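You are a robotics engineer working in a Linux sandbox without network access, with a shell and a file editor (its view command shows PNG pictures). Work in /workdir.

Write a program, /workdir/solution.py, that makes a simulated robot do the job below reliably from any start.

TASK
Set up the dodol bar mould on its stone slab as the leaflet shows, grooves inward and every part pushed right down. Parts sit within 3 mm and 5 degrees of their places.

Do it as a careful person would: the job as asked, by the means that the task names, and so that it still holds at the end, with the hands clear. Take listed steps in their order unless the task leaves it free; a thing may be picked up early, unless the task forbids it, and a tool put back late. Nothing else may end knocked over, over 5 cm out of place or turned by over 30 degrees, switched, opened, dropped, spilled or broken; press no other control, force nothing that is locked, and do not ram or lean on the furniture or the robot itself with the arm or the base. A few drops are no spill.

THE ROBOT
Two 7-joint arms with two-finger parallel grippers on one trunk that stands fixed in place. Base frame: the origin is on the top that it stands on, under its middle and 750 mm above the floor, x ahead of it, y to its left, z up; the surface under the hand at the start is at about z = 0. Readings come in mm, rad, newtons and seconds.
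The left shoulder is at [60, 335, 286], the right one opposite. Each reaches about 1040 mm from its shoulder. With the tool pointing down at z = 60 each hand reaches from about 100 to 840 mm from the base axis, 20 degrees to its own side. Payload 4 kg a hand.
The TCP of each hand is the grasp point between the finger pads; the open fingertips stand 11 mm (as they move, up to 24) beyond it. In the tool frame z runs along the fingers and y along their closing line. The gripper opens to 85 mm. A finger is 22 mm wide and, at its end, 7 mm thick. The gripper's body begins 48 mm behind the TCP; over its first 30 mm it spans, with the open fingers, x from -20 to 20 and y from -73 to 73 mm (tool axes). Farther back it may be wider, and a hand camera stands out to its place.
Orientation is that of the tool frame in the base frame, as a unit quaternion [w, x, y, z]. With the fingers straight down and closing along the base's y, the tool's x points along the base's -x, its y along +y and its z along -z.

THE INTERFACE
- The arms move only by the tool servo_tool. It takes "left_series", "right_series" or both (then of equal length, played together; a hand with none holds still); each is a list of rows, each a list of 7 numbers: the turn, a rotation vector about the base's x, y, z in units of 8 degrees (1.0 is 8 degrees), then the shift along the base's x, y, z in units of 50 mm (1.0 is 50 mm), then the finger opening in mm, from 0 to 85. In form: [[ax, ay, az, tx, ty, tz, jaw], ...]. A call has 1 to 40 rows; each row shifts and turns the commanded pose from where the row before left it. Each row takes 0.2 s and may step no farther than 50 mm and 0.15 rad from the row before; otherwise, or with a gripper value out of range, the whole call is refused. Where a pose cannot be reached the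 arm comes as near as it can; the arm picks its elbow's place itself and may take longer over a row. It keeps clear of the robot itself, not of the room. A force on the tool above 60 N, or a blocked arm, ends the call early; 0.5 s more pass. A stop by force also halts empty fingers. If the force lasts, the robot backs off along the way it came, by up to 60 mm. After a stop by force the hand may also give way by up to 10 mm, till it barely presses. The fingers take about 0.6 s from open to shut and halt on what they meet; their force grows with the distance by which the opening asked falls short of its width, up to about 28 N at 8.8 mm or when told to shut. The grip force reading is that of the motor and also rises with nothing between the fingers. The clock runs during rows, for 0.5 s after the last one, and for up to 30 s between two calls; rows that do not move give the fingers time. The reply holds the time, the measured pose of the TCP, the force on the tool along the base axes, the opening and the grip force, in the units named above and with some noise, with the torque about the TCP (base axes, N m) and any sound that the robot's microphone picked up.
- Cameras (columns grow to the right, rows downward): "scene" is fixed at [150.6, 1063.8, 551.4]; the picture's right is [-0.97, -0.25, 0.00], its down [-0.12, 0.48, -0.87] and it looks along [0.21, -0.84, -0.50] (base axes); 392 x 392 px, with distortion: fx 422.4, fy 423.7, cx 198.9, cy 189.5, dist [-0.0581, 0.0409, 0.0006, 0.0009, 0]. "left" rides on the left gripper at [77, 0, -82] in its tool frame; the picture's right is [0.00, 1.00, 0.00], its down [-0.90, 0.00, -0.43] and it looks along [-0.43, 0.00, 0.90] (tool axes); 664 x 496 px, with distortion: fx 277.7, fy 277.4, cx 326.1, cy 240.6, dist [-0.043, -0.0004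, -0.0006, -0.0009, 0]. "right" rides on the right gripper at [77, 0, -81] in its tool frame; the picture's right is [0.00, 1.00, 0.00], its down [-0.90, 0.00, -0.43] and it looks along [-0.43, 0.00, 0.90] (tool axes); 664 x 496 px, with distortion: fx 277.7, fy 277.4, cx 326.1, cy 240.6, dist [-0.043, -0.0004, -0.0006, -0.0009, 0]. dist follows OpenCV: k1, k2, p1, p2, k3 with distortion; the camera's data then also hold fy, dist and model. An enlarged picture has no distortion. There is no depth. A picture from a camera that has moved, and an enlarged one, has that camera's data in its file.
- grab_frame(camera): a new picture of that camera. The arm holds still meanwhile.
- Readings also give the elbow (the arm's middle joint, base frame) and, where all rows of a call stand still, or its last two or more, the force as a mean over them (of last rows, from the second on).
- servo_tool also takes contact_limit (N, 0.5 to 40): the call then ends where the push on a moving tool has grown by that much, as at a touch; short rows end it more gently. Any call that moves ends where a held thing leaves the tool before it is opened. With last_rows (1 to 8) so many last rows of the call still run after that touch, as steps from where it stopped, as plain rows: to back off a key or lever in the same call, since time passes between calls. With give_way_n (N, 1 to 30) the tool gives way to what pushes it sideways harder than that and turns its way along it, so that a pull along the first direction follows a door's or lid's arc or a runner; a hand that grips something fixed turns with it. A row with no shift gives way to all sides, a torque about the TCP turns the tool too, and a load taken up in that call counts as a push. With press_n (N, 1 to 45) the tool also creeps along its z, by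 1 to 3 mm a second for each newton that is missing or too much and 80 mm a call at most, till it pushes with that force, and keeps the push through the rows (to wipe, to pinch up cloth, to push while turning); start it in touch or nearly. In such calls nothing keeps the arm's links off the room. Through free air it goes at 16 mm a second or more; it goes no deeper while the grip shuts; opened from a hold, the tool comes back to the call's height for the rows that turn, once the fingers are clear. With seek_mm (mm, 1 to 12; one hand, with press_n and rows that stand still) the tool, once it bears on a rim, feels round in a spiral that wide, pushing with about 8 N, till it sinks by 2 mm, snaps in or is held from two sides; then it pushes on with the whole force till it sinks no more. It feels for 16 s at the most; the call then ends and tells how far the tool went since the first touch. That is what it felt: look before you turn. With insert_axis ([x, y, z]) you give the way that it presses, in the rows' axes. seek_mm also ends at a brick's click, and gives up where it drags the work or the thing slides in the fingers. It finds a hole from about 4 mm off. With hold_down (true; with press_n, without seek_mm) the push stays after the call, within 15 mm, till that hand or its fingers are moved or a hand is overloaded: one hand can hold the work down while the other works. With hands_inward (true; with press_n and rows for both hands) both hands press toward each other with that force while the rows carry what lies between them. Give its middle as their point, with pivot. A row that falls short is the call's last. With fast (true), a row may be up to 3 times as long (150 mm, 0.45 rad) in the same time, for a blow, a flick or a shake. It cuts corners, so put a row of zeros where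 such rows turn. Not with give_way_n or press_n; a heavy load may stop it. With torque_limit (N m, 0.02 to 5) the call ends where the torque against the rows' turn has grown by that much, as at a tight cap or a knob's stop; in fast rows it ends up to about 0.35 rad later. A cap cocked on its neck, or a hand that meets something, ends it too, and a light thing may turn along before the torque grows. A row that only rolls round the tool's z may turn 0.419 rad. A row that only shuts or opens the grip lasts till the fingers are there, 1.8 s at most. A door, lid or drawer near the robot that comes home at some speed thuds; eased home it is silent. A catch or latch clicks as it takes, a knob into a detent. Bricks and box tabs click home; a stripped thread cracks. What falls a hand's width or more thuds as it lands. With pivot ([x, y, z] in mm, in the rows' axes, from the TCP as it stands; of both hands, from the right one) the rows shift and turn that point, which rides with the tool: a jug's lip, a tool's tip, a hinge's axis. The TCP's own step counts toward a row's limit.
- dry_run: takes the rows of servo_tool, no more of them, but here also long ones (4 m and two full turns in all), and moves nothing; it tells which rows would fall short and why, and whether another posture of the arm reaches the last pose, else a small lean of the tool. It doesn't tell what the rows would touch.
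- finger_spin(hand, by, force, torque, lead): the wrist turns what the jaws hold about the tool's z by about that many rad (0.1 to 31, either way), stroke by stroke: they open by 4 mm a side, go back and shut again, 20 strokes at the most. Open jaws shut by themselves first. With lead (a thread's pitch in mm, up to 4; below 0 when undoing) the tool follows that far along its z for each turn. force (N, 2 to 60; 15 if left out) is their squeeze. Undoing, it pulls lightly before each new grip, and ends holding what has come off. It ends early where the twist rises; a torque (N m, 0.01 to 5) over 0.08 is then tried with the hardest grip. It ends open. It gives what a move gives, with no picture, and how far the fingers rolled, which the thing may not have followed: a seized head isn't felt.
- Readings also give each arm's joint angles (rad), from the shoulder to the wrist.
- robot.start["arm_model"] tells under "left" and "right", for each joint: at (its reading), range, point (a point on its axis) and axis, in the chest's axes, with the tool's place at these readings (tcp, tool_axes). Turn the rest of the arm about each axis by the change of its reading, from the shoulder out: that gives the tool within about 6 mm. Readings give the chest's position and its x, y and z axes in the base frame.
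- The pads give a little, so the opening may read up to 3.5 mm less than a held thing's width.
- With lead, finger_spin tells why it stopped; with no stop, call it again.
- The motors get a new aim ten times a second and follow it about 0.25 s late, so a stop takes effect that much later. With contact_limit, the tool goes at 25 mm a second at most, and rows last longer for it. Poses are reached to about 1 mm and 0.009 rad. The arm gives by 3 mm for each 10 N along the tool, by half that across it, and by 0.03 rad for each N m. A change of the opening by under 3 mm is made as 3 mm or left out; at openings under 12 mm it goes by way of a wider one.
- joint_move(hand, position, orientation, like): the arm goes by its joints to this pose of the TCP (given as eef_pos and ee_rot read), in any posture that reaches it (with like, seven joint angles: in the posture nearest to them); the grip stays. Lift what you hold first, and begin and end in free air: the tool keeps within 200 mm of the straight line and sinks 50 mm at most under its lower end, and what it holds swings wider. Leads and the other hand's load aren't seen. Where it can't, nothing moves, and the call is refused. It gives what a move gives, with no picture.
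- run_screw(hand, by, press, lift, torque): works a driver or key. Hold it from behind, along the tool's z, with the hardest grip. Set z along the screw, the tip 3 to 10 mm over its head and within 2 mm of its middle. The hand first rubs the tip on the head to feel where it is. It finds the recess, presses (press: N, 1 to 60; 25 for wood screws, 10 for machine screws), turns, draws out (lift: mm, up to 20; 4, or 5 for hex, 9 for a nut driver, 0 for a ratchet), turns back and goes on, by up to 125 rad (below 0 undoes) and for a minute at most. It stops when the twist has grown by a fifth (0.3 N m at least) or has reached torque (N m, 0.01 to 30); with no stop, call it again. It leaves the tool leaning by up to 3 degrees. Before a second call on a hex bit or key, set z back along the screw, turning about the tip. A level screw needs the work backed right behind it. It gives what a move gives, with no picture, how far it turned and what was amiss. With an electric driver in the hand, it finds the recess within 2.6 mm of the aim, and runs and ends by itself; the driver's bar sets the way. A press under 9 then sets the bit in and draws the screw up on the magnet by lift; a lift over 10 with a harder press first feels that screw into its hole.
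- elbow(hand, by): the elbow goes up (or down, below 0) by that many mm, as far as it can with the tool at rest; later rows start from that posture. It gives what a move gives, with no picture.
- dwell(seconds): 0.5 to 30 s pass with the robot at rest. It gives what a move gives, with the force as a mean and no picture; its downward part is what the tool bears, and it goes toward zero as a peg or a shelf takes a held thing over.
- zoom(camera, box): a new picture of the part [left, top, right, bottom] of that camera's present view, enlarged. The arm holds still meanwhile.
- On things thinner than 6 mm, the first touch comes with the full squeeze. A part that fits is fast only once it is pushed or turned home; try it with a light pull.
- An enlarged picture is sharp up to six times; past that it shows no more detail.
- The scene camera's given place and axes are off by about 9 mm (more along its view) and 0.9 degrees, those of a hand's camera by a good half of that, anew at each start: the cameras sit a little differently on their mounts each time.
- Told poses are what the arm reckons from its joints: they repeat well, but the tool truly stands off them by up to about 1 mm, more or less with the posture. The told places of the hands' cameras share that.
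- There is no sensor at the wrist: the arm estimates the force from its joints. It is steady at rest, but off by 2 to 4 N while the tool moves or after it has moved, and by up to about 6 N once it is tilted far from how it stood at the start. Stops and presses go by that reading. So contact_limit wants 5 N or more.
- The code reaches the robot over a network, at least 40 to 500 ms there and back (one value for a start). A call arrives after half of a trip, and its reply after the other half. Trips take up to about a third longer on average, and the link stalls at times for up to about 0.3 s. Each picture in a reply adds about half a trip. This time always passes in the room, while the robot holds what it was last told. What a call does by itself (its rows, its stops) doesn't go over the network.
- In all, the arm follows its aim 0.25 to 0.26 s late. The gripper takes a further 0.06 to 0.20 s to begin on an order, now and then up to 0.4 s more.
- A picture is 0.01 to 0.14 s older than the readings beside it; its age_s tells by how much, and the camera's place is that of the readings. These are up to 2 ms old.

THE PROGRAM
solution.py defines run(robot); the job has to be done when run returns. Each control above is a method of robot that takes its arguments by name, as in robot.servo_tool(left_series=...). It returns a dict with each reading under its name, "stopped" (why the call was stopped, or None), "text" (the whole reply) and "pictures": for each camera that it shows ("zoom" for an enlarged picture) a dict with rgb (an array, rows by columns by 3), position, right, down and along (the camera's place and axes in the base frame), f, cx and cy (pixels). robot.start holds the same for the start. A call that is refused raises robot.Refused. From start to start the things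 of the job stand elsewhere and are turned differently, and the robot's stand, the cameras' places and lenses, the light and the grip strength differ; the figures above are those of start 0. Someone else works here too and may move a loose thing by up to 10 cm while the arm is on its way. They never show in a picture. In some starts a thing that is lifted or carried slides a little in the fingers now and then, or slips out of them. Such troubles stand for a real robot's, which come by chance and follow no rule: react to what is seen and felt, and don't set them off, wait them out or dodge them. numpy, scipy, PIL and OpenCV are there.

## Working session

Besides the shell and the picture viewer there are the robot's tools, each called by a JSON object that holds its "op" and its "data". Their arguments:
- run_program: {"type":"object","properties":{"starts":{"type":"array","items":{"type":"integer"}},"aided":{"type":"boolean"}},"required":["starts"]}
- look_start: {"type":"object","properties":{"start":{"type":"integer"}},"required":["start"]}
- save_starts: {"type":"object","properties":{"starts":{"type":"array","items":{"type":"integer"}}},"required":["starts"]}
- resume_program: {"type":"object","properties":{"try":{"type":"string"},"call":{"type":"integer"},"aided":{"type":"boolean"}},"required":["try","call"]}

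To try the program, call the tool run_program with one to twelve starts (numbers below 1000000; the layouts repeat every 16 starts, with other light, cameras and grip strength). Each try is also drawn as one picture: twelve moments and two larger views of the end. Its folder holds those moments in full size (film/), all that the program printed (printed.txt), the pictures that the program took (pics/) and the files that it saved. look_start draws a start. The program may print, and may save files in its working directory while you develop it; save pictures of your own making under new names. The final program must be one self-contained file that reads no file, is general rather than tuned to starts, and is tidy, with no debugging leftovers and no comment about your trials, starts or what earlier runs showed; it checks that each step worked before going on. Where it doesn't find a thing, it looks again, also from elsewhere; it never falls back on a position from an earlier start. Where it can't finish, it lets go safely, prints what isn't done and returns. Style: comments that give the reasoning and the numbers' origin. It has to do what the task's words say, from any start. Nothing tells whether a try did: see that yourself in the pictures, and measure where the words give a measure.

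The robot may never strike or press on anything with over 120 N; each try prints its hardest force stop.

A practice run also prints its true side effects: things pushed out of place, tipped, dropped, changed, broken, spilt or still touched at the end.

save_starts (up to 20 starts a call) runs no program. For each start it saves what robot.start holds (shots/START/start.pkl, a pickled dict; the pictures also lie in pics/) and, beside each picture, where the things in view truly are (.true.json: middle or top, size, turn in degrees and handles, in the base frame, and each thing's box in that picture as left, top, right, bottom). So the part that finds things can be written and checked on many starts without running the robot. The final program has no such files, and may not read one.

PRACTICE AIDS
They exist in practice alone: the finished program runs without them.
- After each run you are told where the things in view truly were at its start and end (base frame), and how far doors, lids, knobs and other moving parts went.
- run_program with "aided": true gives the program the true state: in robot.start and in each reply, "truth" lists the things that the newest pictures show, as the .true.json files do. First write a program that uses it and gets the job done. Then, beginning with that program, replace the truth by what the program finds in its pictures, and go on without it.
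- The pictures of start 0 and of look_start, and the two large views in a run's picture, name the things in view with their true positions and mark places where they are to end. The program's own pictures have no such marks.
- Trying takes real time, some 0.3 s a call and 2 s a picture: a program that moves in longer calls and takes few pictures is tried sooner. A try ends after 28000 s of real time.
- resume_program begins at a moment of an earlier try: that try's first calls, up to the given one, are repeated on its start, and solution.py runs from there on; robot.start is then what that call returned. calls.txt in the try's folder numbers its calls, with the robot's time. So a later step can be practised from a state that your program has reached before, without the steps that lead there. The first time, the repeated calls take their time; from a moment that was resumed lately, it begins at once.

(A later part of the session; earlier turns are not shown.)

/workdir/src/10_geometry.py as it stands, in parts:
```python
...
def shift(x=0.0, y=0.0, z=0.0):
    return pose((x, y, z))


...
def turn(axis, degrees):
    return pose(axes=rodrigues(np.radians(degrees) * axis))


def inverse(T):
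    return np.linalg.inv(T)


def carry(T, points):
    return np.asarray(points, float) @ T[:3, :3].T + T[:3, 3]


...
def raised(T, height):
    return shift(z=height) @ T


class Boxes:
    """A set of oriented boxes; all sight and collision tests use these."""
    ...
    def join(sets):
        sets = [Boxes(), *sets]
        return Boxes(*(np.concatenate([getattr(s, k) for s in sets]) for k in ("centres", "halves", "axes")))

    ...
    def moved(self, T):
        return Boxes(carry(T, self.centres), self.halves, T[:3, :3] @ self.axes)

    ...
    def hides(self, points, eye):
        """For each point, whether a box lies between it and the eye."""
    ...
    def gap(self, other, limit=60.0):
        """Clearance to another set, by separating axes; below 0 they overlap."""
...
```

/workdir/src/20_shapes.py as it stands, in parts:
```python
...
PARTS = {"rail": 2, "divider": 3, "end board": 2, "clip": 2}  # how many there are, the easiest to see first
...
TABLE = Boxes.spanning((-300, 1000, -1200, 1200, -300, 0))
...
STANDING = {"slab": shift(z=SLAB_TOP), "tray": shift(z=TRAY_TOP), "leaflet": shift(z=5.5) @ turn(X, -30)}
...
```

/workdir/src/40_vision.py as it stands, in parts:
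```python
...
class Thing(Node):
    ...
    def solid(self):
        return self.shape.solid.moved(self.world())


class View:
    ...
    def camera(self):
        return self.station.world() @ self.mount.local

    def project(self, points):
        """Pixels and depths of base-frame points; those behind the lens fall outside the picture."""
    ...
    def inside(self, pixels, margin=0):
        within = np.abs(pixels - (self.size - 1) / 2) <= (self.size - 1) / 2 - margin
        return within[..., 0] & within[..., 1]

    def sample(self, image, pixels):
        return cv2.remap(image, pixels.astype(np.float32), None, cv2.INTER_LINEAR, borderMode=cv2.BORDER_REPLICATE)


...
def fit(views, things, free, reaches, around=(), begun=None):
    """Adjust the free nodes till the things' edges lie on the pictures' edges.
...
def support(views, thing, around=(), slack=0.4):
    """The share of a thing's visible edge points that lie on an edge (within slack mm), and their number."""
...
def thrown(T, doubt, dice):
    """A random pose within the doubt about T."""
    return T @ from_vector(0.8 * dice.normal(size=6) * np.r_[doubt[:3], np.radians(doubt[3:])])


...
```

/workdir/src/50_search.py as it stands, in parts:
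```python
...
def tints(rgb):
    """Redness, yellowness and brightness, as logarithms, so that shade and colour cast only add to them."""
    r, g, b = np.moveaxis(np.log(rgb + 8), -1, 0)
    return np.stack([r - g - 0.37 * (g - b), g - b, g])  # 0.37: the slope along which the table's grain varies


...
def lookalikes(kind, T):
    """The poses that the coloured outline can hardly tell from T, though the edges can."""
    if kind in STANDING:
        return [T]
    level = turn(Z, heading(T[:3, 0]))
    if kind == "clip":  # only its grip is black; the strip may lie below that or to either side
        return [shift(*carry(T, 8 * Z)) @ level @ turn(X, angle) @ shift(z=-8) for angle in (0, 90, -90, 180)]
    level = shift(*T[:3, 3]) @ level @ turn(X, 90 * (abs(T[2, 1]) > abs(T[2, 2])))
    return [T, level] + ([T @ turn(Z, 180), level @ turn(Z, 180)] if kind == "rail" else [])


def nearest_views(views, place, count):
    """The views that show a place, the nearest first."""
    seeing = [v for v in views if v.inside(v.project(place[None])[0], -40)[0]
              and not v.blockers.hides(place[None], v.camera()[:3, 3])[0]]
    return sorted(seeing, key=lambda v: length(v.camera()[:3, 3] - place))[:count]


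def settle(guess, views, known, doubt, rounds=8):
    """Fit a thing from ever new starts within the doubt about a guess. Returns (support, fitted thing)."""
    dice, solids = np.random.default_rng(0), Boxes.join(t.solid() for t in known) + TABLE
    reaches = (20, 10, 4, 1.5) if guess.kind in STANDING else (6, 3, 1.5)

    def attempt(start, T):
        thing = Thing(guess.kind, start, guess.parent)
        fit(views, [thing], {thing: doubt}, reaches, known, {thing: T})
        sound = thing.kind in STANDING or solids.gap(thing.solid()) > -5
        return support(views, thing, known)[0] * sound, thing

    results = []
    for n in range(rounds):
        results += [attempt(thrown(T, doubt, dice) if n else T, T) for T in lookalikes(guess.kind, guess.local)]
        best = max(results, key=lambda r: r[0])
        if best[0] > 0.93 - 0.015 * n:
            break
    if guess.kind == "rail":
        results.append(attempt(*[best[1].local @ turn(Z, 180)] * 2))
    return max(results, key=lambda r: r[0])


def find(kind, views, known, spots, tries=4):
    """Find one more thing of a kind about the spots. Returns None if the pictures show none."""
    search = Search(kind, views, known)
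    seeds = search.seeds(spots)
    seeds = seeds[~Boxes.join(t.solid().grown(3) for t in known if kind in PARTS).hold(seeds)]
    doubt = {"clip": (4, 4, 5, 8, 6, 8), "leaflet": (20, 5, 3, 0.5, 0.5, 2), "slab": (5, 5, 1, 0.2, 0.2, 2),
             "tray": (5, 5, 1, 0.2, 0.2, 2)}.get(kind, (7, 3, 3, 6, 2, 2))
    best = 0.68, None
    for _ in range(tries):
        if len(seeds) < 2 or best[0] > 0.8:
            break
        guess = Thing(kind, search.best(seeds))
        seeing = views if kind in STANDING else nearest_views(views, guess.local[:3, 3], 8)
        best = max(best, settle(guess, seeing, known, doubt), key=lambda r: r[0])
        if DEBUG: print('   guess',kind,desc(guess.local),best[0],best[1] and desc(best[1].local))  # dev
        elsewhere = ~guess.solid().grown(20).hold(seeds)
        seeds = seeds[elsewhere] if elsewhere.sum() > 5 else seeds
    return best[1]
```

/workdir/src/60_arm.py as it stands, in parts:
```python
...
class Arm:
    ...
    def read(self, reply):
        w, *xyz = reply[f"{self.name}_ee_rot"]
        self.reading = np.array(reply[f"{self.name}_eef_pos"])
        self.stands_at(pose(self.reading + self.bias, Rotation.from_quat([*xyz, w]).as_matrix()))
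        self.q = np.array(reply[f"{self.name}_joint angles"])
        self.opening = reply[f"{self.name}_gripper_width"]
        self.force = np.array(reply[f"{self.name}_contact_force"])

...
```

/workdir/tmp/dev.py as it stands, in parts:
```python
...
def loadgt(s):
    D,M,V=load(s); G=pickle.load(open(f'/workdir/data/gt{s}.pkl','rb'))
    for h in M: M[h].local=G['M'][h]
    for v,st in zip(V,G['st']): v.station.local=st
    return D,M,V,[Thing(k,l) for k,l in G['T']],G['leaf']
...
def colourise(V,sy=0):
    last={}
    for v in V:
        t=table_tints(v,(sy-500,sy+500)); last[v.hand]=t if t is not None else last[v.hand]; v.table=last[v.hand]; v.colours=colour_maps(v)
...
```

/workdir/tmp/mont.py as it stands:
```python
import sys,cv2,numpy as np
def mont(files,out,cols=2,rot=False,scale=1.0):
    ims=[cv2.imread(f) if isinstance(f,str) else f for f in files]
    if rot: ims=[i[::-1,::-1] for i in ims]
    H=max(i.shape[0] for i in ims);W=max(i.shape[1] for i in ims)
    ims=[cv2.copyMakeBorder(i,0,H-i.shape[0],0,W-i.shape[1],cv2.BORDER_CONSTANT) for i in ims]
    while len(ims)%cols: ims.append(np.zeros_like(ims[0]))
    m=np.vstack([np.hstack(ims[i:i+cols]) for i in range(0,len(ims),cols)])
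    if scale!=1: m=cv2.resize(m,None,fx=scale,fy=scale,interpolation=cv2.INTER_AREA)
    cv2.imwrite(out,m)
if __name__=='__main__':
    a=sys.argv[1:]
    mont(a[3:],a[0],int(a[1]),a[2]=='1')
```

```bash
cd /workdir && cat tmp/t8.py tmp/all8.sh && python - <<'E'
p='/workdir/src/50_search.py'; s=open(p).read()
s=s.replace('''    if kind == "clip":  # only its grip is black; the strip may lie below that or to either side
        return [shift(*carry(T, 8 * Z)) @ level @ turn(X, angle) @ shift(z=-8) for angle in (0, 90, -90, 180)]
''','''    if kind == "clip":  # only its grip is black; the strip may lie on any side of that, or the grip under the strip
        return [*(shift(*carry(T, 8 * Z)) @ level @ turn(X, angle) @ shift(z=-8) for angle in (0, 90, -90, 180)),
                T @ shift(z=-3) @ turn(X, 180) @ shift(z=3)]
''')
a=s.index("def settle("); b=s.index("def find(")
s=s[:a]+'''def settle(guess, views, known, doubt, rounds=10):
    """Fit a thing from ever new starts about a guess and about the best fit so far. Returns (support, thing)."""
    kind, dice, solids = guess.kind, np.random.default_rng(0), Boxes.join(t.solid() for t in known) + TABLE
    floors = Boxes.join(t.solid() for t in known if t.kind in ("tray", "slab")) + TABLE
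    reaches = (20, 10, 4, 1.5) if kind in STANDING else (6, 3, 1.5)

    def attempt(T, throw):
        for _ in range(10 * (kind in PARTS)):  # its shadow makes a dark part seem lower than it can be
            if floors.gap(guess.shape.solid.moved(T), 1) < -1:
                T = raised(T, 1.5)
        thing = Thing(kind, thrown(T, doubt, dice) if throw else T)
        fit(views, [thing], {thing: doubt}, reaches, known, {thing: T})
        share, count = support(views, thing, known)
        sound = kind in STANDING or -4 < solids.gap(thing.solid()) < 5  # neither sunk into anything nor afloat
        return share * sound * min(1, count / 100), thing

    best = 0, guess
    for n in range(rounds):
        starts = lookalikes(kind, (best[1] if n % 2 else guess).local)
        best = max(best, *(attempt(T, n > 1) for T in starts), key=lambda r: r[0])
        if best[0] > 0.93 - 0.01 * n or n > 2 and best[0] < 0.5:
            break
    if kind == "rail":
        best = max(best, attempt(best[1].local @ turn(Z, 180), False), key=lambda r: r[0])
    return best


'''+s[b:]
open(p,'w').write(s)
E
```

```text
exec(open('/workdir/tmp/dev.py').read())
for s in map(int,sys.argv[1:]):
    D,M,V,T,leaf=loadgt(s); t0=time.time(); colourise(V,[t for t in T if t.kind=='slab'][0].local[1,3])
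    T.append(Thing('leaflet',shift(leaf['centre'][0],leaf['centre'][1],0)@turn(Z,leaf['yaw'])@shift(0,-96,0)@STANDING['leaflet']))
    sy=[t for t in T if t.kind=='slab'][0].local[1,3]
    spots=np.random.default_rng(0).uniform((0,sy-570,0),(680,sy+580,80),(120000,3))
    known=[]; out=[]
    for k in ['slab','leaflet','tray','tray','rail','rail','divider','divider','divider','end board','end board','clip','clip']:
        t1=time.time(); sp=spots if k not in STANDING else spots[:8000]
        if k=='leaflet': sp=sp[sp[:,0]>450]
        t=find(k,V,known,sp)
        if t is None: out.append(f'{k} NONE'); continue
        d=min((symdiff(k,t.local,g.local) for g in T if g.kind==k),key=lambda d:d[0]+d[1]); sc=support(V,t,known)[0]; known.append(t)
        if k=='tray':
            c=[Thing(kk,turn(Z,a),t) for kk in('rests','fins') for a in(0,180)]; ss=[support(V,x,known,.6)[0] for x in c]; known.append(c[np.argmax(ss)])
        if k=='leaflet': continue
        if d[0]>2 or d[1]>2 or sc<.8 or time.time()-t1>3: out.append(f'{k} {d[0]:.1f} {d[1]:.1f} sup {sc:.2f} {t.local[:3,3].round()} t {time.time()-t1:.1f}')
    print(s,'%.1fs'%(time.time()-t0),out,flush=True)
export OMP_NUM_THREADS=1 OPENBLAS_NUM_THREADS=1
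python $1 0 1 2 3 4 5 6 7 > tmp/o1 2>&1 & python $1 8 9 10 11 12 13 14 15 > tmp/o2 2>&1; wait; cat tmp/o1 tmp/o2
```

```bash
cd /workdir && python - <<'E'
p='/workdir/src/50_search.py'; s=open(p).read()
s=s.replace('''        sound = kind in STANDING or -4 < solids.gap(thing.solid()) < 5  # neither sunk into anything nor afloat
        return share * sound * min(1, count / 100), thing
''','''        gap = solids.gap(thing.solid()) if kind in PARTS else 0  # it can't be sunk into anything, and hardly afloat
        return share * min(1, count / 100) * (gap > -4) * (1 if gap < 3 else 0.85), thing
''')
open(p,'w').write(s)
p='/workdir/tmp/t8.py'; s=open(p).read()
s=s.replace("for s in map(int","_r=np.random.default_rng; np.random.default_rng=lambda k:_r(k+int(os.environ.get('SEED',0)))\nfor s in map(int",1)
s=s.replace("d[0]>2 or d[1]>2 or sc<.8 or time.time()-t1>3","d[0]>2.5 or d[1]>6 or sc<.8 or time.time()-t1>4")
open(p,'w').write(s)
E
for k in 0 1 2; do SEED=$k bash tmp/all8.sh tmp/t8.py | grep -v '\[\]$' | cut -c1-250; echo; done
```

```text
10 9.9s ['clip 1.4 10.2 sup 0.96 [379. 119.  14.] t 0.9']
13 12.6s ['divider 3.1 1.8 sup 0.95 [ 351. -324.   33.] t 0.4']

2 13.1s ['rail 0.1 0.1 sup 0.90 [292. 338.  28.] t 4.2']
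6 24.7s ['leaflet NONE', 'clip NONE']
10 12.2s ['clip 1.3 10.1 sup 0.93 [379. 119.  15.] t 0.7', 'clip 0.3 0.6 sup 0.80 [460. 281.  21.] t 5.3']
12 25.3s ['leaflet NONE', 'divider 4.3 4.7 sup 0.90 [ 245. -386.   39.] t 0.8', 'clip 0.1 0.9 sup 0.89 [342. 229.  27.] t 7.6']
13 12.3s ['divider 3.4 2.0 sup 0.95 [ 351. -324.   33.] t 0.3']

6 26.0s ['clip NONE', 'clip NONE']
10 15.7s ['end board 3.1 8.5 sup 0.82 [ 513. -363.   24.] t 1.8', 'clip 1.5 11.6 sup 0.95 [379. 119.  14.] t 0.9', 'clip 0.1 0.1 sup 0.81 [460. 281.  21.] t 4.8']
13 14.2s ['divider 2.9 1.7 sup 0.96 [ 351. -324.   33.] t 0.5']
```

```bash
cd /workdir && export OMP_NUM_THREADS=1; (DEBUG=1 SEED=1 python tmp/t8.py 6 12 | grep -E 'leaflet|clip' > tmp/o1 &  DEBUG=1 SEED=2 python tmp/t8.py 6 10 | grep -E 'leaflet|clip' > tmp/o2; wait); cat tmp/o1 tmp/o2 | cut -c1-200
```

```text
   guess leaflet [543.8 -203.1 5.5] yaw -91.2 pitch 0.0 roll -30.0 0.68 None
   guess leaflet [543.2 -203.1 5.5] yaw -91.6 pitch 0.0 roll -30.0 0.68 None
   guess leaflet [544.2 -202.9 5.5] yaw -91.4 pitch 0.0 roll -30.0 0.68 None
   guess leaflet [543.1 -203.4 5.5] yaw -91.8 pitch 0.0 roll -30.0 0.68 None
   guess clip [494.9 194.4 16.6] yaw -68.2 pitch 2.5 roll 8.0 0.94663763 [493.0 193.0 20.9] yaw -61.6 pitch -3.6 roll -0.8
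   guess clip [568.6 -337.7 46.5] yaw -101.7 pitch -0.2 roll -14.4 0.68 None
   guess clip [588.1 -395.2 44.4] yaw -106.9 pitch 27.1 roll 88.4 0.68 None
   guess clip [339.9 49.3 9.4] yaw -96.2 pitch -6.5 roll 83.7 0.68 None
   guess clip [566.7 -193.8 31.4] yaw 67.0 pitch -1.9 roll -30.7 0.68 None
6 20.3s ['leaflet NONE', 'clip NONE']
   guess leaflet [493.7 -22.9 5.5] yaw -91.2 pitch 0.0 roll -30.0 0.68 None
   guess leaflet [492.4 -22.7 5.5] yaw -91.5 pitch 0.0 roll -30.0 0.68 None
   guess leaflet [493.3 -21.9 5.5] yaw -91.5 pitch 0.0 roll -30.0 0.68 None
   guess leaflet [492.4 -22.3 5.5] yaw -91.9 pitch 0.0 roll -30.0 0.68 None
   guess clip [452.9 265.5 16.2] yaw 162.0 pitch 0.1 roll -8.6 0.96389556 [450.3 263.8 21.2] yaw 161.7 pitch 3.6 roll -1.0
   guess clip [530.3 -159.4 54.9] yaw -91.3 pitch 7.3 roll 125.5 0.68 None
   guess clip [520.4 -155.7 39.0] yaw -93.9 pitch 0.5 roll -31.2 0.68 None
   guess clip [343.9 227.8 24.7] yaw 89.1 pitch -9.0 roll -7.8 0.9062865 [342.0 229.1 27.2] yaw 89.4 pitch 0.5 roll -1.1
12 21.9s ['leaflet NONE', 'divider 4.3 4.7 sup 0.90 [ 245. -386.   39.] t 0.5', 'clip 0.1 0.9 sup 0.89 [342. 229.  27.] t 6.4']
   guess leaflet [550.0 -202.8 5.5] yaw -92.7 pitch 0.0 roll -30.0 0.98351645 [538.2 -224.9 4.2] yaw -89.0 pitch -0.0 roll -30.0
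   guess clip [499.6 191.2 26.9] yaw -79.9 pitch -0.4 roll 103.7 0.68 None
   guess clip [341.9 62.8 10.0] yaw -95.4 pitch -5.3 roll 75.9 0.68 None
   guess clip [346.2 155.2 9.5] yaw -95.6 pitch -8.2 roll 83.6 0.68 None
   guess clip [637.6 -825.8 17.7] yaw 11.2 pitch 4.8 roll 141.7 0.68 None
   guess clip [499.6 191.2 26.9] yaw -79.9 pitch -0.4 roll 103.7 0.68 None
   guess clip [341.9 62.8 10.0] yaw -95.4 pitch -5.3 roll 75.9 0.68 None
   guess clip [346.2 155.2 9.5] yaw -95.6 pitch -8.2 roll 83.6 0.68 None
   guess clip [637.6 -825.8 17.7] yaw 11.2 pitch 4.8 roll 141.7 0.68 None
6 21.6s ['clip NONE', 'clip NONE']
   guess leaflet [537.7 -34.1 5.5] yaw -92.5 pitch 0.0 roll -30.0 0.98221093 [538.4 -38.2 6.0] yaw -92.5 pitch 0.1 roll -29.9
   guess clip [389.3 108.2 16.3] yaw -140.4 pitch -4.6 roll 94.0 0.9446358 [379.4 119.1 14.4] yaw -137.5 pitch 0.5 roll -82.5
   guess clip [463.2 281.8 18.6] yaw -87.7 pitch 7.4 roll 12.8 0.80224884 [460.1 281.4 21.5] yaw -85.2 pitch 4.5 roll -1.7
10 10.6s ['end board 3.1 8.5 sup 0.82 [ 513. -363.   24.] t 1.2', 'clip 1.5 11.6 sup 0.95 [379. 119.  14.] t 0.5']
```

```bash
cd /workdir && export OMP_NUM_THREADS=1; cat > tmp/t15.py <<'E'
exec(open('/workdir/tmp/dev.py').read())
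ims=[]
for s in range(16):
    D,M,V,T,leaf=loadgt(s); colourise(V,T[0].local[1,3]); top=[];side=[];near=[]
    for c in [t for t in T if t.kind=='clip']:
        for v in nearest_views(V,c.local[:3,3],6):
            tt=tints(v.smooth)-v.table[:,None,None]
            def at(P):
                px=v.project(carry(c.local,P))[0]; px=px[v.inside(px)&~v.blockers.hides(carry(c.local,P),v.camera()[:3,3])]
                return list(v.sample(tt[2].astype(np.float32),px[None])[0]) if len(px) else []
            top+=at([[x,0,17] for x in range(-15,16,3)]); e=carry(inverse(c.local),v.camera()[:3,3]); 
            if abs(e[1])>.35*e[2]: side+=at([[x,6*np.sign(e[1]),7] for x in range(-15,16,3)])
            near+=at([[x,y,-12] for x in range(-40,41,8) for y in (20*np.sign(e[1]),)])
    print(s,'top',np.percentile(top,[10,50,90]),'side',np.percentile(side,[10,50,90]) if side else None,'near',np.percentile(near,[3,10,50]))
    if s in(6,10,12):
        for v in V[:9][1:4]:
            ims+= [v.rgb[:330,:,::-1], cv2.cvtColor((v.colours['black'][:330].astype(int)+100).astype(np.uint8),cv2.COLOR_GRAY2BGR)]
mont(ims[:6],'tmp/a.png',2)
E
python tmp/t15.py
```

```text
0 top [-0.42 -0.19 -0.03] side [-0.64 -0.34 -0.19] near [0.07 0.23 0.46]
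1 top [-0.52 -0.21 -0.12] side [-0.69 -0.65 -0.6 ] near [-0.1   0.04  0.25]
2 top [-0.53 -0.19  0.09] side [-1.   -1.   -0.98] near [0.16 0.29 0.4 ]
3 top [-0.63 -0.41  0.11] side [-0.99 -0.74 -0.57] near [-0.4  -0.21  0.26]
4 top [-0.68 -0.5  -0.03] side [-1.42 -0.81 -0.61] near [-0.47 -0.35  0.21]
5 top [-0.6  -0.3   0.04] side [-1.04 -0.88 -0.58] near [-0.24 -0.15  0.36]
6 top [-0.59 -0.44  0.1 ] side [-1.05 -0.75 -0.43] near [0.05 0.11 0.33]
7 top [-0.7  -0.55 -0.27] side [-1.16 -1.04 -0.41] near [-0.33 -0.24  0.29]
8 top [-0.62 -0.39  0.04] side [-1.02 -0.78 -0.63] near [-0.29 -0.15  0.34]
9 top [-0.63 -0.47 -0.07] side [-1.3  -1.03 -0.85] near [-0.41 -0.34  0.29]
10 top [-1.05 -0.46 -0.18] side [-0.62 -0.32 -0.06] near [-0.37  0.03  0.41]
11 top [-0.48 -0.21  0.08] side [-0.64 -0.42 -0.32] near [0.21 0.26 0.38]
12 top [-0.6  -0.29  0.  ] side [-0.97 -0.69 -0.48] near [-0.31 -0.2   0.32]
13 top [-0.52 -0.29 -0.02] side [-0.74 -0.57 -0.43] near [-0.06  0.03  0.39]
14 top [-0.56 -0.24 -0.03] side [-0.85 -0.64 -0.57] near [0.11 0.19 0.35]
15 top [-0.5  -0.33  0.02] side [-0.64 -0.56 -0.35] near [0.13 0.18 0.3 ]
```

View /workdir/tmp/a.png

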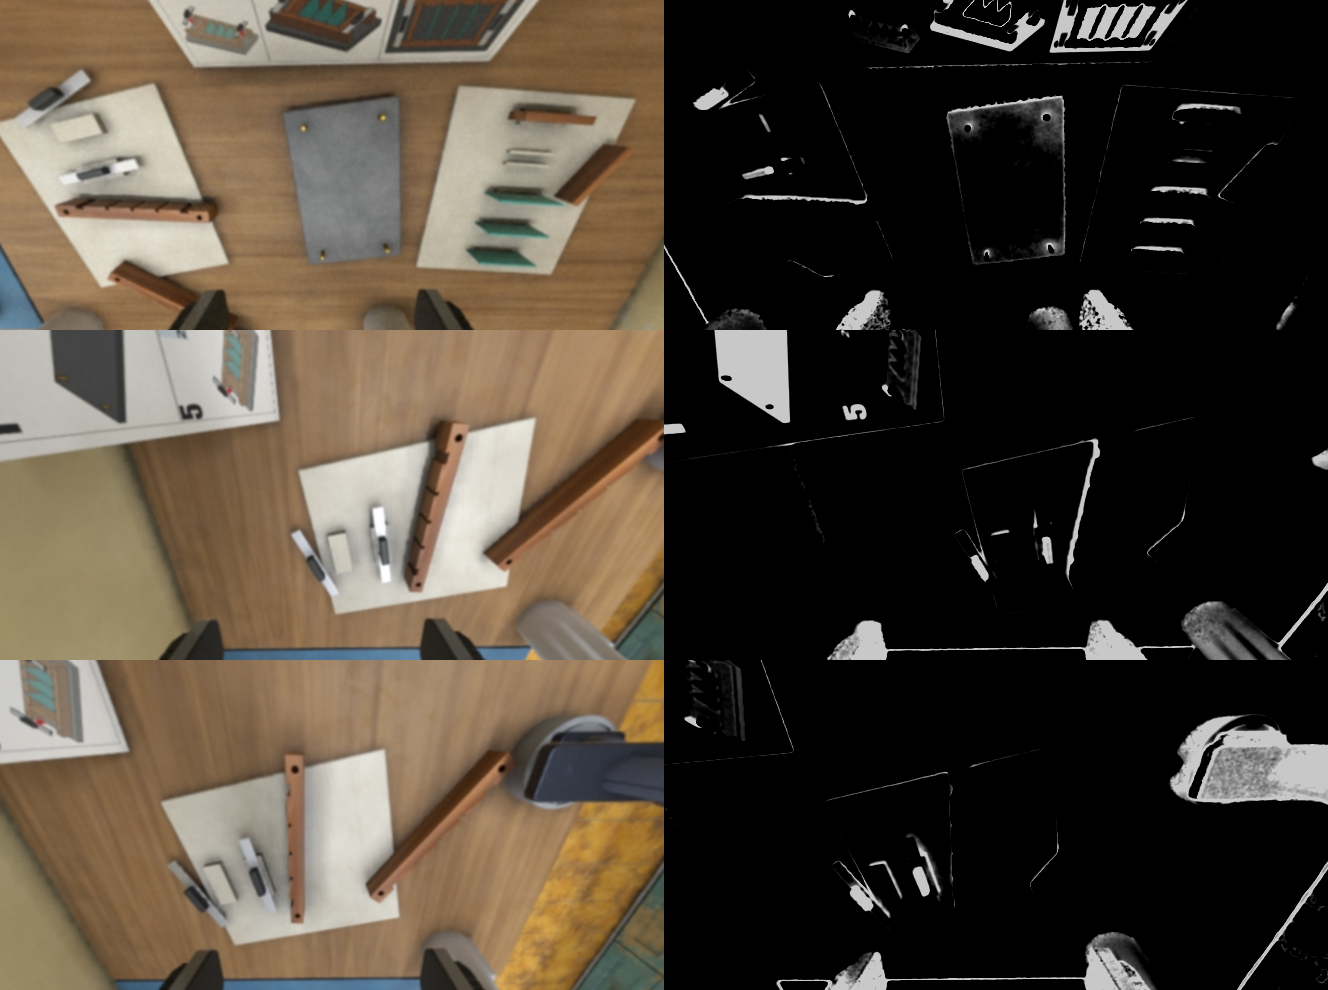

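```bash
cd /workdir; ls; wc -l src/*; cat build.sh; cat src/01_dev.py; cat src/10_geometry.py src/20_shapes.py
```

```text
__pycache__
build.sh
data
pics
runs
shots
solution.py
src
start0
tmp
   20 src/01_dev.py
  149 src/10_geometry.py
  221 src/20_shapes.py
   62 src/30_kinematics.py
  208 src/40_vision.py
  205 src/50_search.py
  140 src/60_arm.py
  348 src/70_bench.py
  229 src/80_plan.py
  300 src/90_job.py
 1882 total
#!/bin/bash
# ./build.sh [final]
cd /workdir
if [ "$1" = final ]; then
  cat $(ls src/*.py | grep -v 01_dev) | grep -v '# dev$' > solution.py
else
  cat src/*.py > solution.py
fi
python -m py_compile solution.py && wc -l solution.py
import pickle, time, traceback  # dev
SHOTS = []  # dev
DEBUG = globals().get("DEBUG")  # dev
T0 = time.time()  # dev
def note(*a):  # dev
    np.set_printoptions(precision=2, suppress=True, linewidth=200)  # dev
    print(f"[{time.time() - T0:5.0f} p{len(SHOTS)}]", *(round(float(x), 2) if isinstance(x, (float, np.floating)) else x for x in a), flush=True)  # dev
def show(T):  # dev
    return f"[{T[0,3]:.1f} {T[1,3]:.1f} {T[2,3]:.1f}] y{heading(T[:3,0]):.1f} p{np.degrees(np.arcsin(np.clip(T[2,0],-1,1))):.1f} r{np.degrees(np.arctan2(T[2,1],T[2,2])):.1f}"  # dev
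def six(T):  # dev
    return to_vector(T) * [1, 1, 1, 57.3, 57.3, 57.3]  # dev
def draw(view, things, around, name):  # dev
    im = np.clip(view.smooth, 0, 255).astype(np.uint8)[:, :, ::-1].copy()  # dev
    for m in match_all([view], things, around, 1):  # dev
        for p, o, t, sc in zip(m.pixels, m.offset, m.trust, m.scale):  # dev
            cv2.circle(im, tuple(np.round(p * 8).astype(int).tolist()), 7, (0, 255, 0) if t > .3 and abs(o) < .6 + .2 * sc else (0, 0, 255), -1, cv2.LINE_AA, 3)  # dev
    cv2.imwrite(f"v{view.number:03d}_{name}.jpg", im)  # dev
def dump(name, views, things):  # dev
    b = lambda B: (B.centres, B.halves, B.axes)  # dev
    pickle.dump(dict(views=[dict(jpg=cv2.imencode(".png", np.clip(v.smooth + .5, 0, 255).astype(np.uint8))[1], lens=v.lens, station=v.station.world(), mount=v.mount.local, blockers=b(v.blockers), table=v.table, arm=v.arm.name, number=v.number) for v in views], things=[(t.kind, t.world()) for t in things]), open(f"d{len(SHOTS):03d}_{name}.pkl", "wb"))  # dev
import collections
import functools
import itertools

import cv2
import numpy as np
from scipy.spatial.transform import Rotation

# ---------------------------------------------------------------------------
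# Geometry. Poses are 4 x 4 matrices in mm; angles that are named are degrees.
# ---------------------------------------------------------------------------
X, Y, Z = np.eye(3)


def pose(place=(0, 0, 0), axes=None):
    T = np.eye(4)
    T[:3, 3] = place
    if axes is not None:
        T[:3, :3] = axes
    return T


def shift(x=0.0, y=0.0, z=0.0):
    return pose((x, y, z))


def rodrigues(vector):
    return cv2.Rodrigues(np.asarray(vector, float))[0]


def turn(axis, degrees):
    return pose(axes=rodrigues(np.radians(degrees) * axis))


def inverse(T):
    return np.linalg.inv(T)


def carry(T, points):
    return np.asarray(points, float) @ T[:3, :3].T + T[:3, 3]


def to_vector(T):
    """Shift (mm) and rotation vector (rad) of a pose."""
    return np.r_[T[:3, 3], Rotation.from_matrix(T[:3, :3]).as_rotvec()]


def from_vector(v):
    return pose(v[:3], rodrigues(v[3:]))


def apart(A, B):
    """Distance (mm) and angle (degrees) between two poses."""
    v = to_vector(inverse(A) @ B)
    return length(v[:3]), np.degrees(length(v[3:]))


def length(v):
    return np.sqrt(np.einsum("...i,...i->...", v, v))


def unit(v):
    return v / np.maximum(length(v), 1e-9)[..., None]


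def cross(a, b):
    return a[..., [1, 2, 0]] * b[..., [2, 0, 1]] - a[..., [2, 0, 1]] * b[..., [1, 2, 0]]


def heading(v):
    return np.degrees(np.arctan2(v[1], v[0]))


def raised(T, height):
    return shift(z=height) @ T


class Boxes:
    """A set of oriented boxes; all sight and collision tests use these."""

    def __init__(self, centres=(), halves=(), axes=None):
        self.centres = np.reshape(centres, (-1, 3)).astype(float)
        self.halves = np.reshape(halves, (-1, 3)).astype(float)
        self.axes = np.tile(np.eye(3), (len(self.centres), 1, 1)) if axes is None else np.reshape(axes, (-1, 3, 3))

    @staticmethod
    def spanning(*spans):
        """Axis-aligned boxes, each given as (x0, x1, y0, y1, z0, z1)."""
        s = np.reshape(spans, (-1, 3, 2)).astype(float)
        return Boxes(s.mean(2), np.abs(s[..., 1] - s[..., 0]) / 2)

    @staticmethod
    def bar(a, b, half_x, half_y):
        """A box from point a to point b, with one side as near to x as can be."""
        a, b = np.asarray(a, float), np.asarray(b, float)
        z = unit(b - a)
        y = unit(cross(z, X if abs(z[0]) < 0.99 else Z))
        return Boxes((a + b) / 2, (half_x, half_y, length(b - a) / 2), np.c_[cross(y, z), y, z])

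    @staticmethod
    def join(sets):
        sets = [Boxes(), *sets]
        return Boxes(*(np.concatenate([getattr(s, k) for s in sets]) for k in ("centres", "halves", "axes")))

    def __add__(self, other):
        return Boxes.join([self, other])

    def moved(self, T):
        return Boxes(carry(T, self.centres), self.halves, T[:3, :3] @ self.axes)

    def grown(self, margin):
        return Boxes(self.centres, np.maximum(self.halves + margin, 0.05), self.axes)

    def corners(self):
        signs = np.array(list(itertools.product((-1, 1), repeat=3)))
        return self.centres[:, None] + (signs * self.halves[:, None]) @ self.axes.transpose(0, 2, 1)

    def hold(self, points):
        """For each point, whether it lies in a box."""
        return (np.abs((points - self.centres[:, None]) @ self.axes) < self.halves[:, None]).all(2).any(0)

    def hides(self, points, eye):
        """For each point, whether a box lies between it and the eye."""
        if len(points) == 0:
            return np.zeros(0, bool)
        sight, offsets = points.mean(0) - eye, self.centres - eye
        aside = offsets - np.clip(offsets @ sight / (sight @ sight), 0, 1)[:, None] * sight
        near = length(aside) < length(self.halves) + length(points - eye - sight).max()
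        into = self.axes[near].transpose(0, 2, 1)
        ray = into @ (points - eye).T + 1e-9
        middle, reach = into @ offsets[near][..., None] / ray, self.halves[near][..., None] / np.abs(ray)
        enter, leave = (middle - reach).max(1), (middle + reach).min(1)
        return ((enter < leave) & (enter < 1) & (enter > 0)).any(0)

    def gap(self, other, limit=60.0):
        """Clearance to another set, by separating axes; below 0 they overlap."""
        d = other.centres[None] - self.centres[:, None]
        spheres = length(self.halves)[:, None] + length(other.halves)
        i, j = np.nonzero(length(d) - spheres < limit)
        if len(i) == 0:
            return limit
        A, B = self.axes[i].transpose(0, 2, 1), other.axes[j].transpose(0, 2, 1)
        tests = np.concatenate([A, B, unit(cross(A[:, :, None], B[:, None])).reshape(-1, 9, 3)], 1)
        room = (np.abs(tests @ d[i, j][..., None]) - np.abs(tests @ self.axes[i]) @ self.halves[i][..., None]
                - np.abs(tests @ other.axes[j]) @ other.halves[j][..., None])[..., 0]
        room[length(tests) < 0.5] = -np.inf
        return min(limit, room.max(1).min())


# ---------------------------------------------------------------------------
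# The things. Sizes are measured in enlarged pictures, places in the leaflet's
# view from above. In a part's frame x is its length, y its thickness, z up.
# ---------------------------------------------------------------------------
SLAB_TOP = 26.0        # above the table
PIN_X, PIN_Y = 105.0, 56.0
RAIL_Y = 55.0          # the holes sit 1 mm off the rail's middle, away from the grooves
PIN_LENGTH = 25.0
RAIL_HEIGHT = 42.0
END_X = 82.0           # wide grooves, 13 mm for a board of 12
DIVIDER_X = 39.0       # narrow grooves, 5 mm for a divider of 4
PEG_LENGTH = 12.0
TRAY_TOP = 8.0         # the white boards that the parts come on


class Shape:
    """Solid boxes, and points along the edges that show in a picture."""

    SPACING = 1.5

    def __init__(self):
        self.solid, self.core, self.rows, self.colour = Boxes(), Boxes(), [], None

    def edge(self, a, b, normals, widths, radius=0.0, side=0):
        """A straight edge between two faces; a and b lie on the axis of its rounding."""
        a, b = np.array(a, float), np.array(b, float)
        whole = length(b - a)
        margin = min(1.5, whole / 3)  # corners pull the edge search off
        count = max(1, round((whole - 2 * margin) / self.SPACING))
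        for s in margin + (np.arange(count) + 0.5) * (whole - 2 * margin) / count:
            self.rows.append([*(a + (b - a) * s / whole), *unit(b - a), *normals[0], *normals[1], *widths, radius, side])

    def block(self, span, radius=0.0):
        """The solid of a box. Its core is a little smaller, so as not to hide its own edges."""
        self.solid += Boxes.spanning(span)
        self.core += Boxes.spanning(span).grown(-0.3 - 0.3 * radius)

    def box(self, span, radius, bottom=True):
        self.block(span, radius)
        middle, half = self.solid.centres[-1], self.solid.halves[-1]
        for k, i, j in ((0, 1, 2), (1, 0, 2), (2, 0, 1)):
            for si, sj in itertools.product((-1, 1), repeat=2):
                if j == 2 and sj < 0 and not bottom:
                    continue
                ni, nj, along = si * np.eye(3)[i], sj * np.eye(3)[j], np.eye(3)[k] * (half[k] - radius)
                at = middle + (ni + nj) * (half - radius)
                self.edge(at - along, at + along, (ni, nj), (2 * half[j], 2 * half[i]), radius)
        return self

    def rim(self, centre, radius, face, width, inward):
        """The circle where a flat face meets the wall of a hole or a peg."""
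        for angle in np.linspace(0, 2 * np.pi, round(2 * np.pi * radius / self.SPACING), endpoint=False):
            out = np.array([np.cos(angle), np.sin(angle), 0])
            self.rows.append([*(centre + radius * out), *cross(Z, out), *face, *(-out if inward else out),
                              width, width, 0, 0])

    def peg(self, x, y, foot, tip, radius):
        """An upright pin with a 2 mm chamfer at its tip."""
        way = np.sign(tip - foot)
        self.solid += Boxes.spanning((x - radius, x + radius, y - radius, y + radius, foot, tip))
        self.core += Boxes(self.solid.centres[-1], self.solid.halves[-1] * [0.55, 0.55, 0.9])
        for side in (-1, 1):
            self.edge((x, y, foot), (x, y, tip - 2 * way), (0 * Z, 0 * Z), (0, 0), radius, side)

    def skin(self, colour, span, spacing):
        """Points on the faces of a box, each with its face's normal times the area that it stands for."""
        box, points, patches = Boxes.spanning(span), [], []
        middle, half = box.centres[0], box.halves[0]
        for (k, i, j), side in itertools.product(((0, 1, 2), (1, 0, 2), (2, 0, 1)), (-1, 1)):
            area = 4 * half[i] * half[j]
            count = int(np.ceil(np.sqrt(area) / spacing * 4))
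            p = np.full((count, 3), side * half[k])
            p[:, i] = ((np.arange(count) + 0.5) / count * 2 - 1) * half[i]
            p[:, j] = (((np.arange(count) + 1) * 0.618034 % 1) * 2 - 1) * half[j]
            points += list(middle + p)
            patches += [side * area / max(count, 1) * np.eye(3)[k]] * count
        self.colour, self.spots, self.patches = colour, np.array(points), np.array(patches)
        return self

    def finish(self):
        rows = np.array(self.rows)
        self.points, self.tangents = rows[:, 0:3], rows[:, 3:6]
        self.normals = rows[:, 6:12].reshape(-1, 2, 3)
        self.widths, self.radii, self.sides = rows[:, 12:14], rows[:, 14], rows[:, 15]
        self.ranks = np.arange(len(rows)) * 0.618034 % 1  # any cut of these ranks thins the points evenly
        self.half = np.abs(self.solid.corners()).max((0, 1))
        return self


def rail_shape():
    """240 x 20 x 42 mm, with grooves 5 mm deep on its +y side and a 9 mm hole through each end."""
    shape, h = Shape(), RAIL_HEIGHT / 2
    grooves = [(END_X, 6.5), (DIVIDER_X, 2.5), (0, 2.5), (-DIVIDER_X, 2.5), (-END_X, 6.5)]
    cuts = [120, *(x + s * w for x, w in grooves for s in (1, -1)), -120]
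    shape.block((-120, 120, -10, 5, -h, h))
    outline = [(-120, -10), (120, -10)]
    for a, b in zip(cuts[::2], cuts[1::2]):
        shape.block((b, a, 3, 10, -h, h))
        outline += [(a, 5), (a, 10), (b, 10), (b, 5)]
    outline = np.array([(x, y, 0.0) for x, y in outline[:2] + outline[3:-1]])
    sides = np.roll(outline, -1, 0) - outline
    lengths, normals = length(sides), cross(unit(sides), Z)
    for i, (a, side) in enumerate(zip(outline, sides)):
        for up in (Z, -Z):
            shape.edge(a + h * up, a + side + h * up, (up, normals[i]), (15, RAIL_HEIGHT))
        if cross(sides[i - 1], side)[2] > 0:  # the inner corners of a groove lie in the dark
            shape.edge(a - h * Z, a + h * Z, (normals[i - 1], normals[i]), (lengths[i - 1], lengths[i]))
    for x, up in itertools.product((-PIN_X, PIN_X), (Z, -Z)):
        shape.rim(x * X + (RAIL_Y - PIN_Y) * Y + h * up, 4.5, up, 6, inward=True)
    return shape.skin("wood", (-120, 120, -10, 10, -h, h), 12).finish()


def board_shape(thickness, height, colour):
    span = (-49.5, 49.5, -thickness / 2, thickness / 2, -height / 2, height / 2)
    return Shape().box(span, 0.8).skin(colour, span, 10).finish()


def clip_shape():
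    """A steel strip with two pegs below and a black grip on top; the origin is mid-height."""
    strip, grip = (-66, 66, -7.8, 7.8, -5, -1), (-22, 22, -6, 6, -1, 17)
    shape = Shape().box(strip, 0.5).box(grip, 2.5, bottom=False).skin("black", grip, 6)
    for x in (-PIN_Y, PIN_Y):
        shape.peg(x, 0, -5, -5 - PEG_LENGTH, 4)
    return shape.finish()


def slab_shape():
    """The origin is the middle of the top face."""
    shape = Shape().box((-130, 130, -85, 85, -SLAB_TOP, 0), 2, bottom=False)
    for x, y in itertools.product((-PIN_X, PIN_X), (-PIN_Y, PIN_Y)):
        shape.peg(x, y, 0, PIN_LENGTH, 4)
    return shape.skin("stone", (-130, 130, -85, 85, 0, 0), 8).finish()


def tray_shape():
    """A parts board; the origin is the middle of its top face."""
    shape = Shape().box((-155, 155, -135, 135, -TRAY_TOP, 0), 2, bottom=False)
    return shape.skin("white", (-155, 155, -135, 135, 0, 0), 10).finish()


def leaflet_shape():
    """The origin is the middle of its lower edge; its prop stands behind the face."""
    shape = Shape().box((-210, 210, 0, 2, 0, 300), 0).skin("other", (-210, 210, 0, 0, 0, 300), 10)
    shape.solid += Boxes.spanning((-210, 210, 0, 130, 0, 200))
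    return shape.finish()


def stand_shape(spans):
    """What stands on a parts board, in the board's frame."""
    shape = Shape()
    for span in spans:
        shape.box(span, 0.5, bottom=False)
    return shape.finish()


SHAPES = {
    "rail": rail_shape(),
    "end board": board_shape(12, 42, "wood"),
    "divider": board_shape(4, 52, "teal"),
    "clip": clip_shape(),
    "slab": slab_shape(),
    "tray": tray_shape(),
    "rests": stand_shape((x - 14, x + 14, -35, 35, 0, 14) for x in (55, 120)),
    "fins": stand_shape((x + s * gap, x + s * (gap + 4), -35, 35, 0, 11) for s in (-1, 1)
                        for x, gap in ((-110, 2.8), (-55, 2.8), (0, 2.8), (60.5, 6.8), (121, 6.8))),
    "leaflet": leaflet_shape(),
}
PARTS = {"rail": 2, "divider": 3, "end board": 2, "clip": 2}  # how many there are, the easiest to see first
# The places of the parts in the slab's frame, in the leaflet's order of work.
SLOTS = {
    "rail": [turn(Z, a) @ shift(0, -RAIL_Y, RAIL_HEIGHT / 2) for a in (0, 180)],
    "end board": [shift(x, 0, 21) @ turn(Z, 90) for x in (-END_X, END_X)],
    "divider": [shift(x, 0, 26) @ turn(Z, 90) for x in (-DIVIDER_X, 0, DIVIDER_X)],
    "clip": [shift(x, 0, RAIL_HEIGHT + 5) @ turn(Z, 90) for x in (-PIN_X, PIN_X)],
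}
# How far above its place a part meets the pins, grooves or holes that take it.
ENTRY = {"rail": PIN_LENGTH, "end board": RAIL_HEIGHT, "divider": RAIL_HEIGHT, "clip": PEG_LENGTH}
# The half turns that leave a part as it was.
SYMMETRIES = {kind: [np.eye(4)] + [turn(axis, 180) for axis in axes] for kind, axes in
              {"rail": [Y], "end board": [X, Y, Z], "divider": [X, Y, Z], "clip": [Z]}.items()}
TABLE = Boxes.spanning((-300, 1000, -1200, 1200, -300, 0))
DARK = {"leaflet": SHAPES["leaflet"].solid.grown(3), "fins": SHAPES["fins"].solid.grown(2),
        "slab": Boxes.spanning(*((s * 129, s * 132, -87, 87, -SLAB_TOP, 1) for s in (-1, 1)),
                               *((-132, 132, s * 84, s * 87, -SLAB_TOP, 1) for s in (-1, 1)))}
# Things that can only slide and turn on the table: their pose at x = y = 0 with no turn.
STANDING = {"slab": shift(z=SLAB_TOP), "tray": shift(z=TRAY_TOP), "leaflet": shift(z=5.5) @ turn(X, -30)}


def fingertip(opening):
    """How far the tips stand beyond the TCP. They swing on links of 57 mm: 11 mm open, 24 mm nearly shut."""
    return 24 - 57.15 * (1 - np.sqrt(1 - (opening / 114.3 - 0.094) ** 2))


def finger_boxes(opening):
    """Fingers and their linkage in the tool frame."""
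    tip, h = fingertip(opening), opening / 2
    swing = np.radians(40.6) - np.arcsin(opening / 114.3 - 0.094) - 0.12
    crank = np.array([30.6 + 31.7 * np.cos(swing), -83.5 + 31.7 * np.sin(swing)])
    knuckle, elbow = (h + 7.5, tip - 44.5), (h + 25.5, tip - 51)
    bars = [((h + 3.75, tip), (h + 3.75, tip - 38), 11, 3.75), ((h + 6, tip - 12), (h + 11, tip - 48), 11, 5),
            ((h + 2, tip - 42), (h + 31, tip - 52), 14, 7), ((13, -77.5), knuckle, 19.5, 6),
            (elbow, crank, 14, 7), ((30.6, -83.5), crank + [5, 0], 12, 8)]
    return Boxes.join(Boxes.bar((0, s * a[0], a[1]), (0, s * b[0], b[1]), wide, thick)
                      for a, b, wide, thick in bars for s in (-1, 1))


# Palm, gripper body, wrist, and the cameras that stand out from them (tool frame).
PALM = Boxes.spanning((-22, 22, -38, 38, -80, -62), (-34, 34, -42, 42, -145, -78))
WRIST = Boxes.spanning((-46, 46, -46, 46, -350, -145))
CAMERAS = Boxes.spanning((30, 100, -22, 22, -125, -68), (-68, -30, -22, 22, -115, -68), (30, 90, -48, 48, -205, -150))
# The stand between the arms: a round foot, a plate, and a pole that leans back.
STAND = (Boxes.spanning((-50, 50, -50, 50, 0, 60), (-90, 88, -35, 35, 60, 100))
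         + Boxes.bar((20, 0, 90), (-100, 0, 700), 28, 28))


@functools.lru_cache(64)
def hand_boxes(opening, margin=5):
    """The whole hand, with a margin round all but the fingers."""
    return finger_boxes(opening) + (PALM + WRIST + CAMERAS).grown(margin)
```

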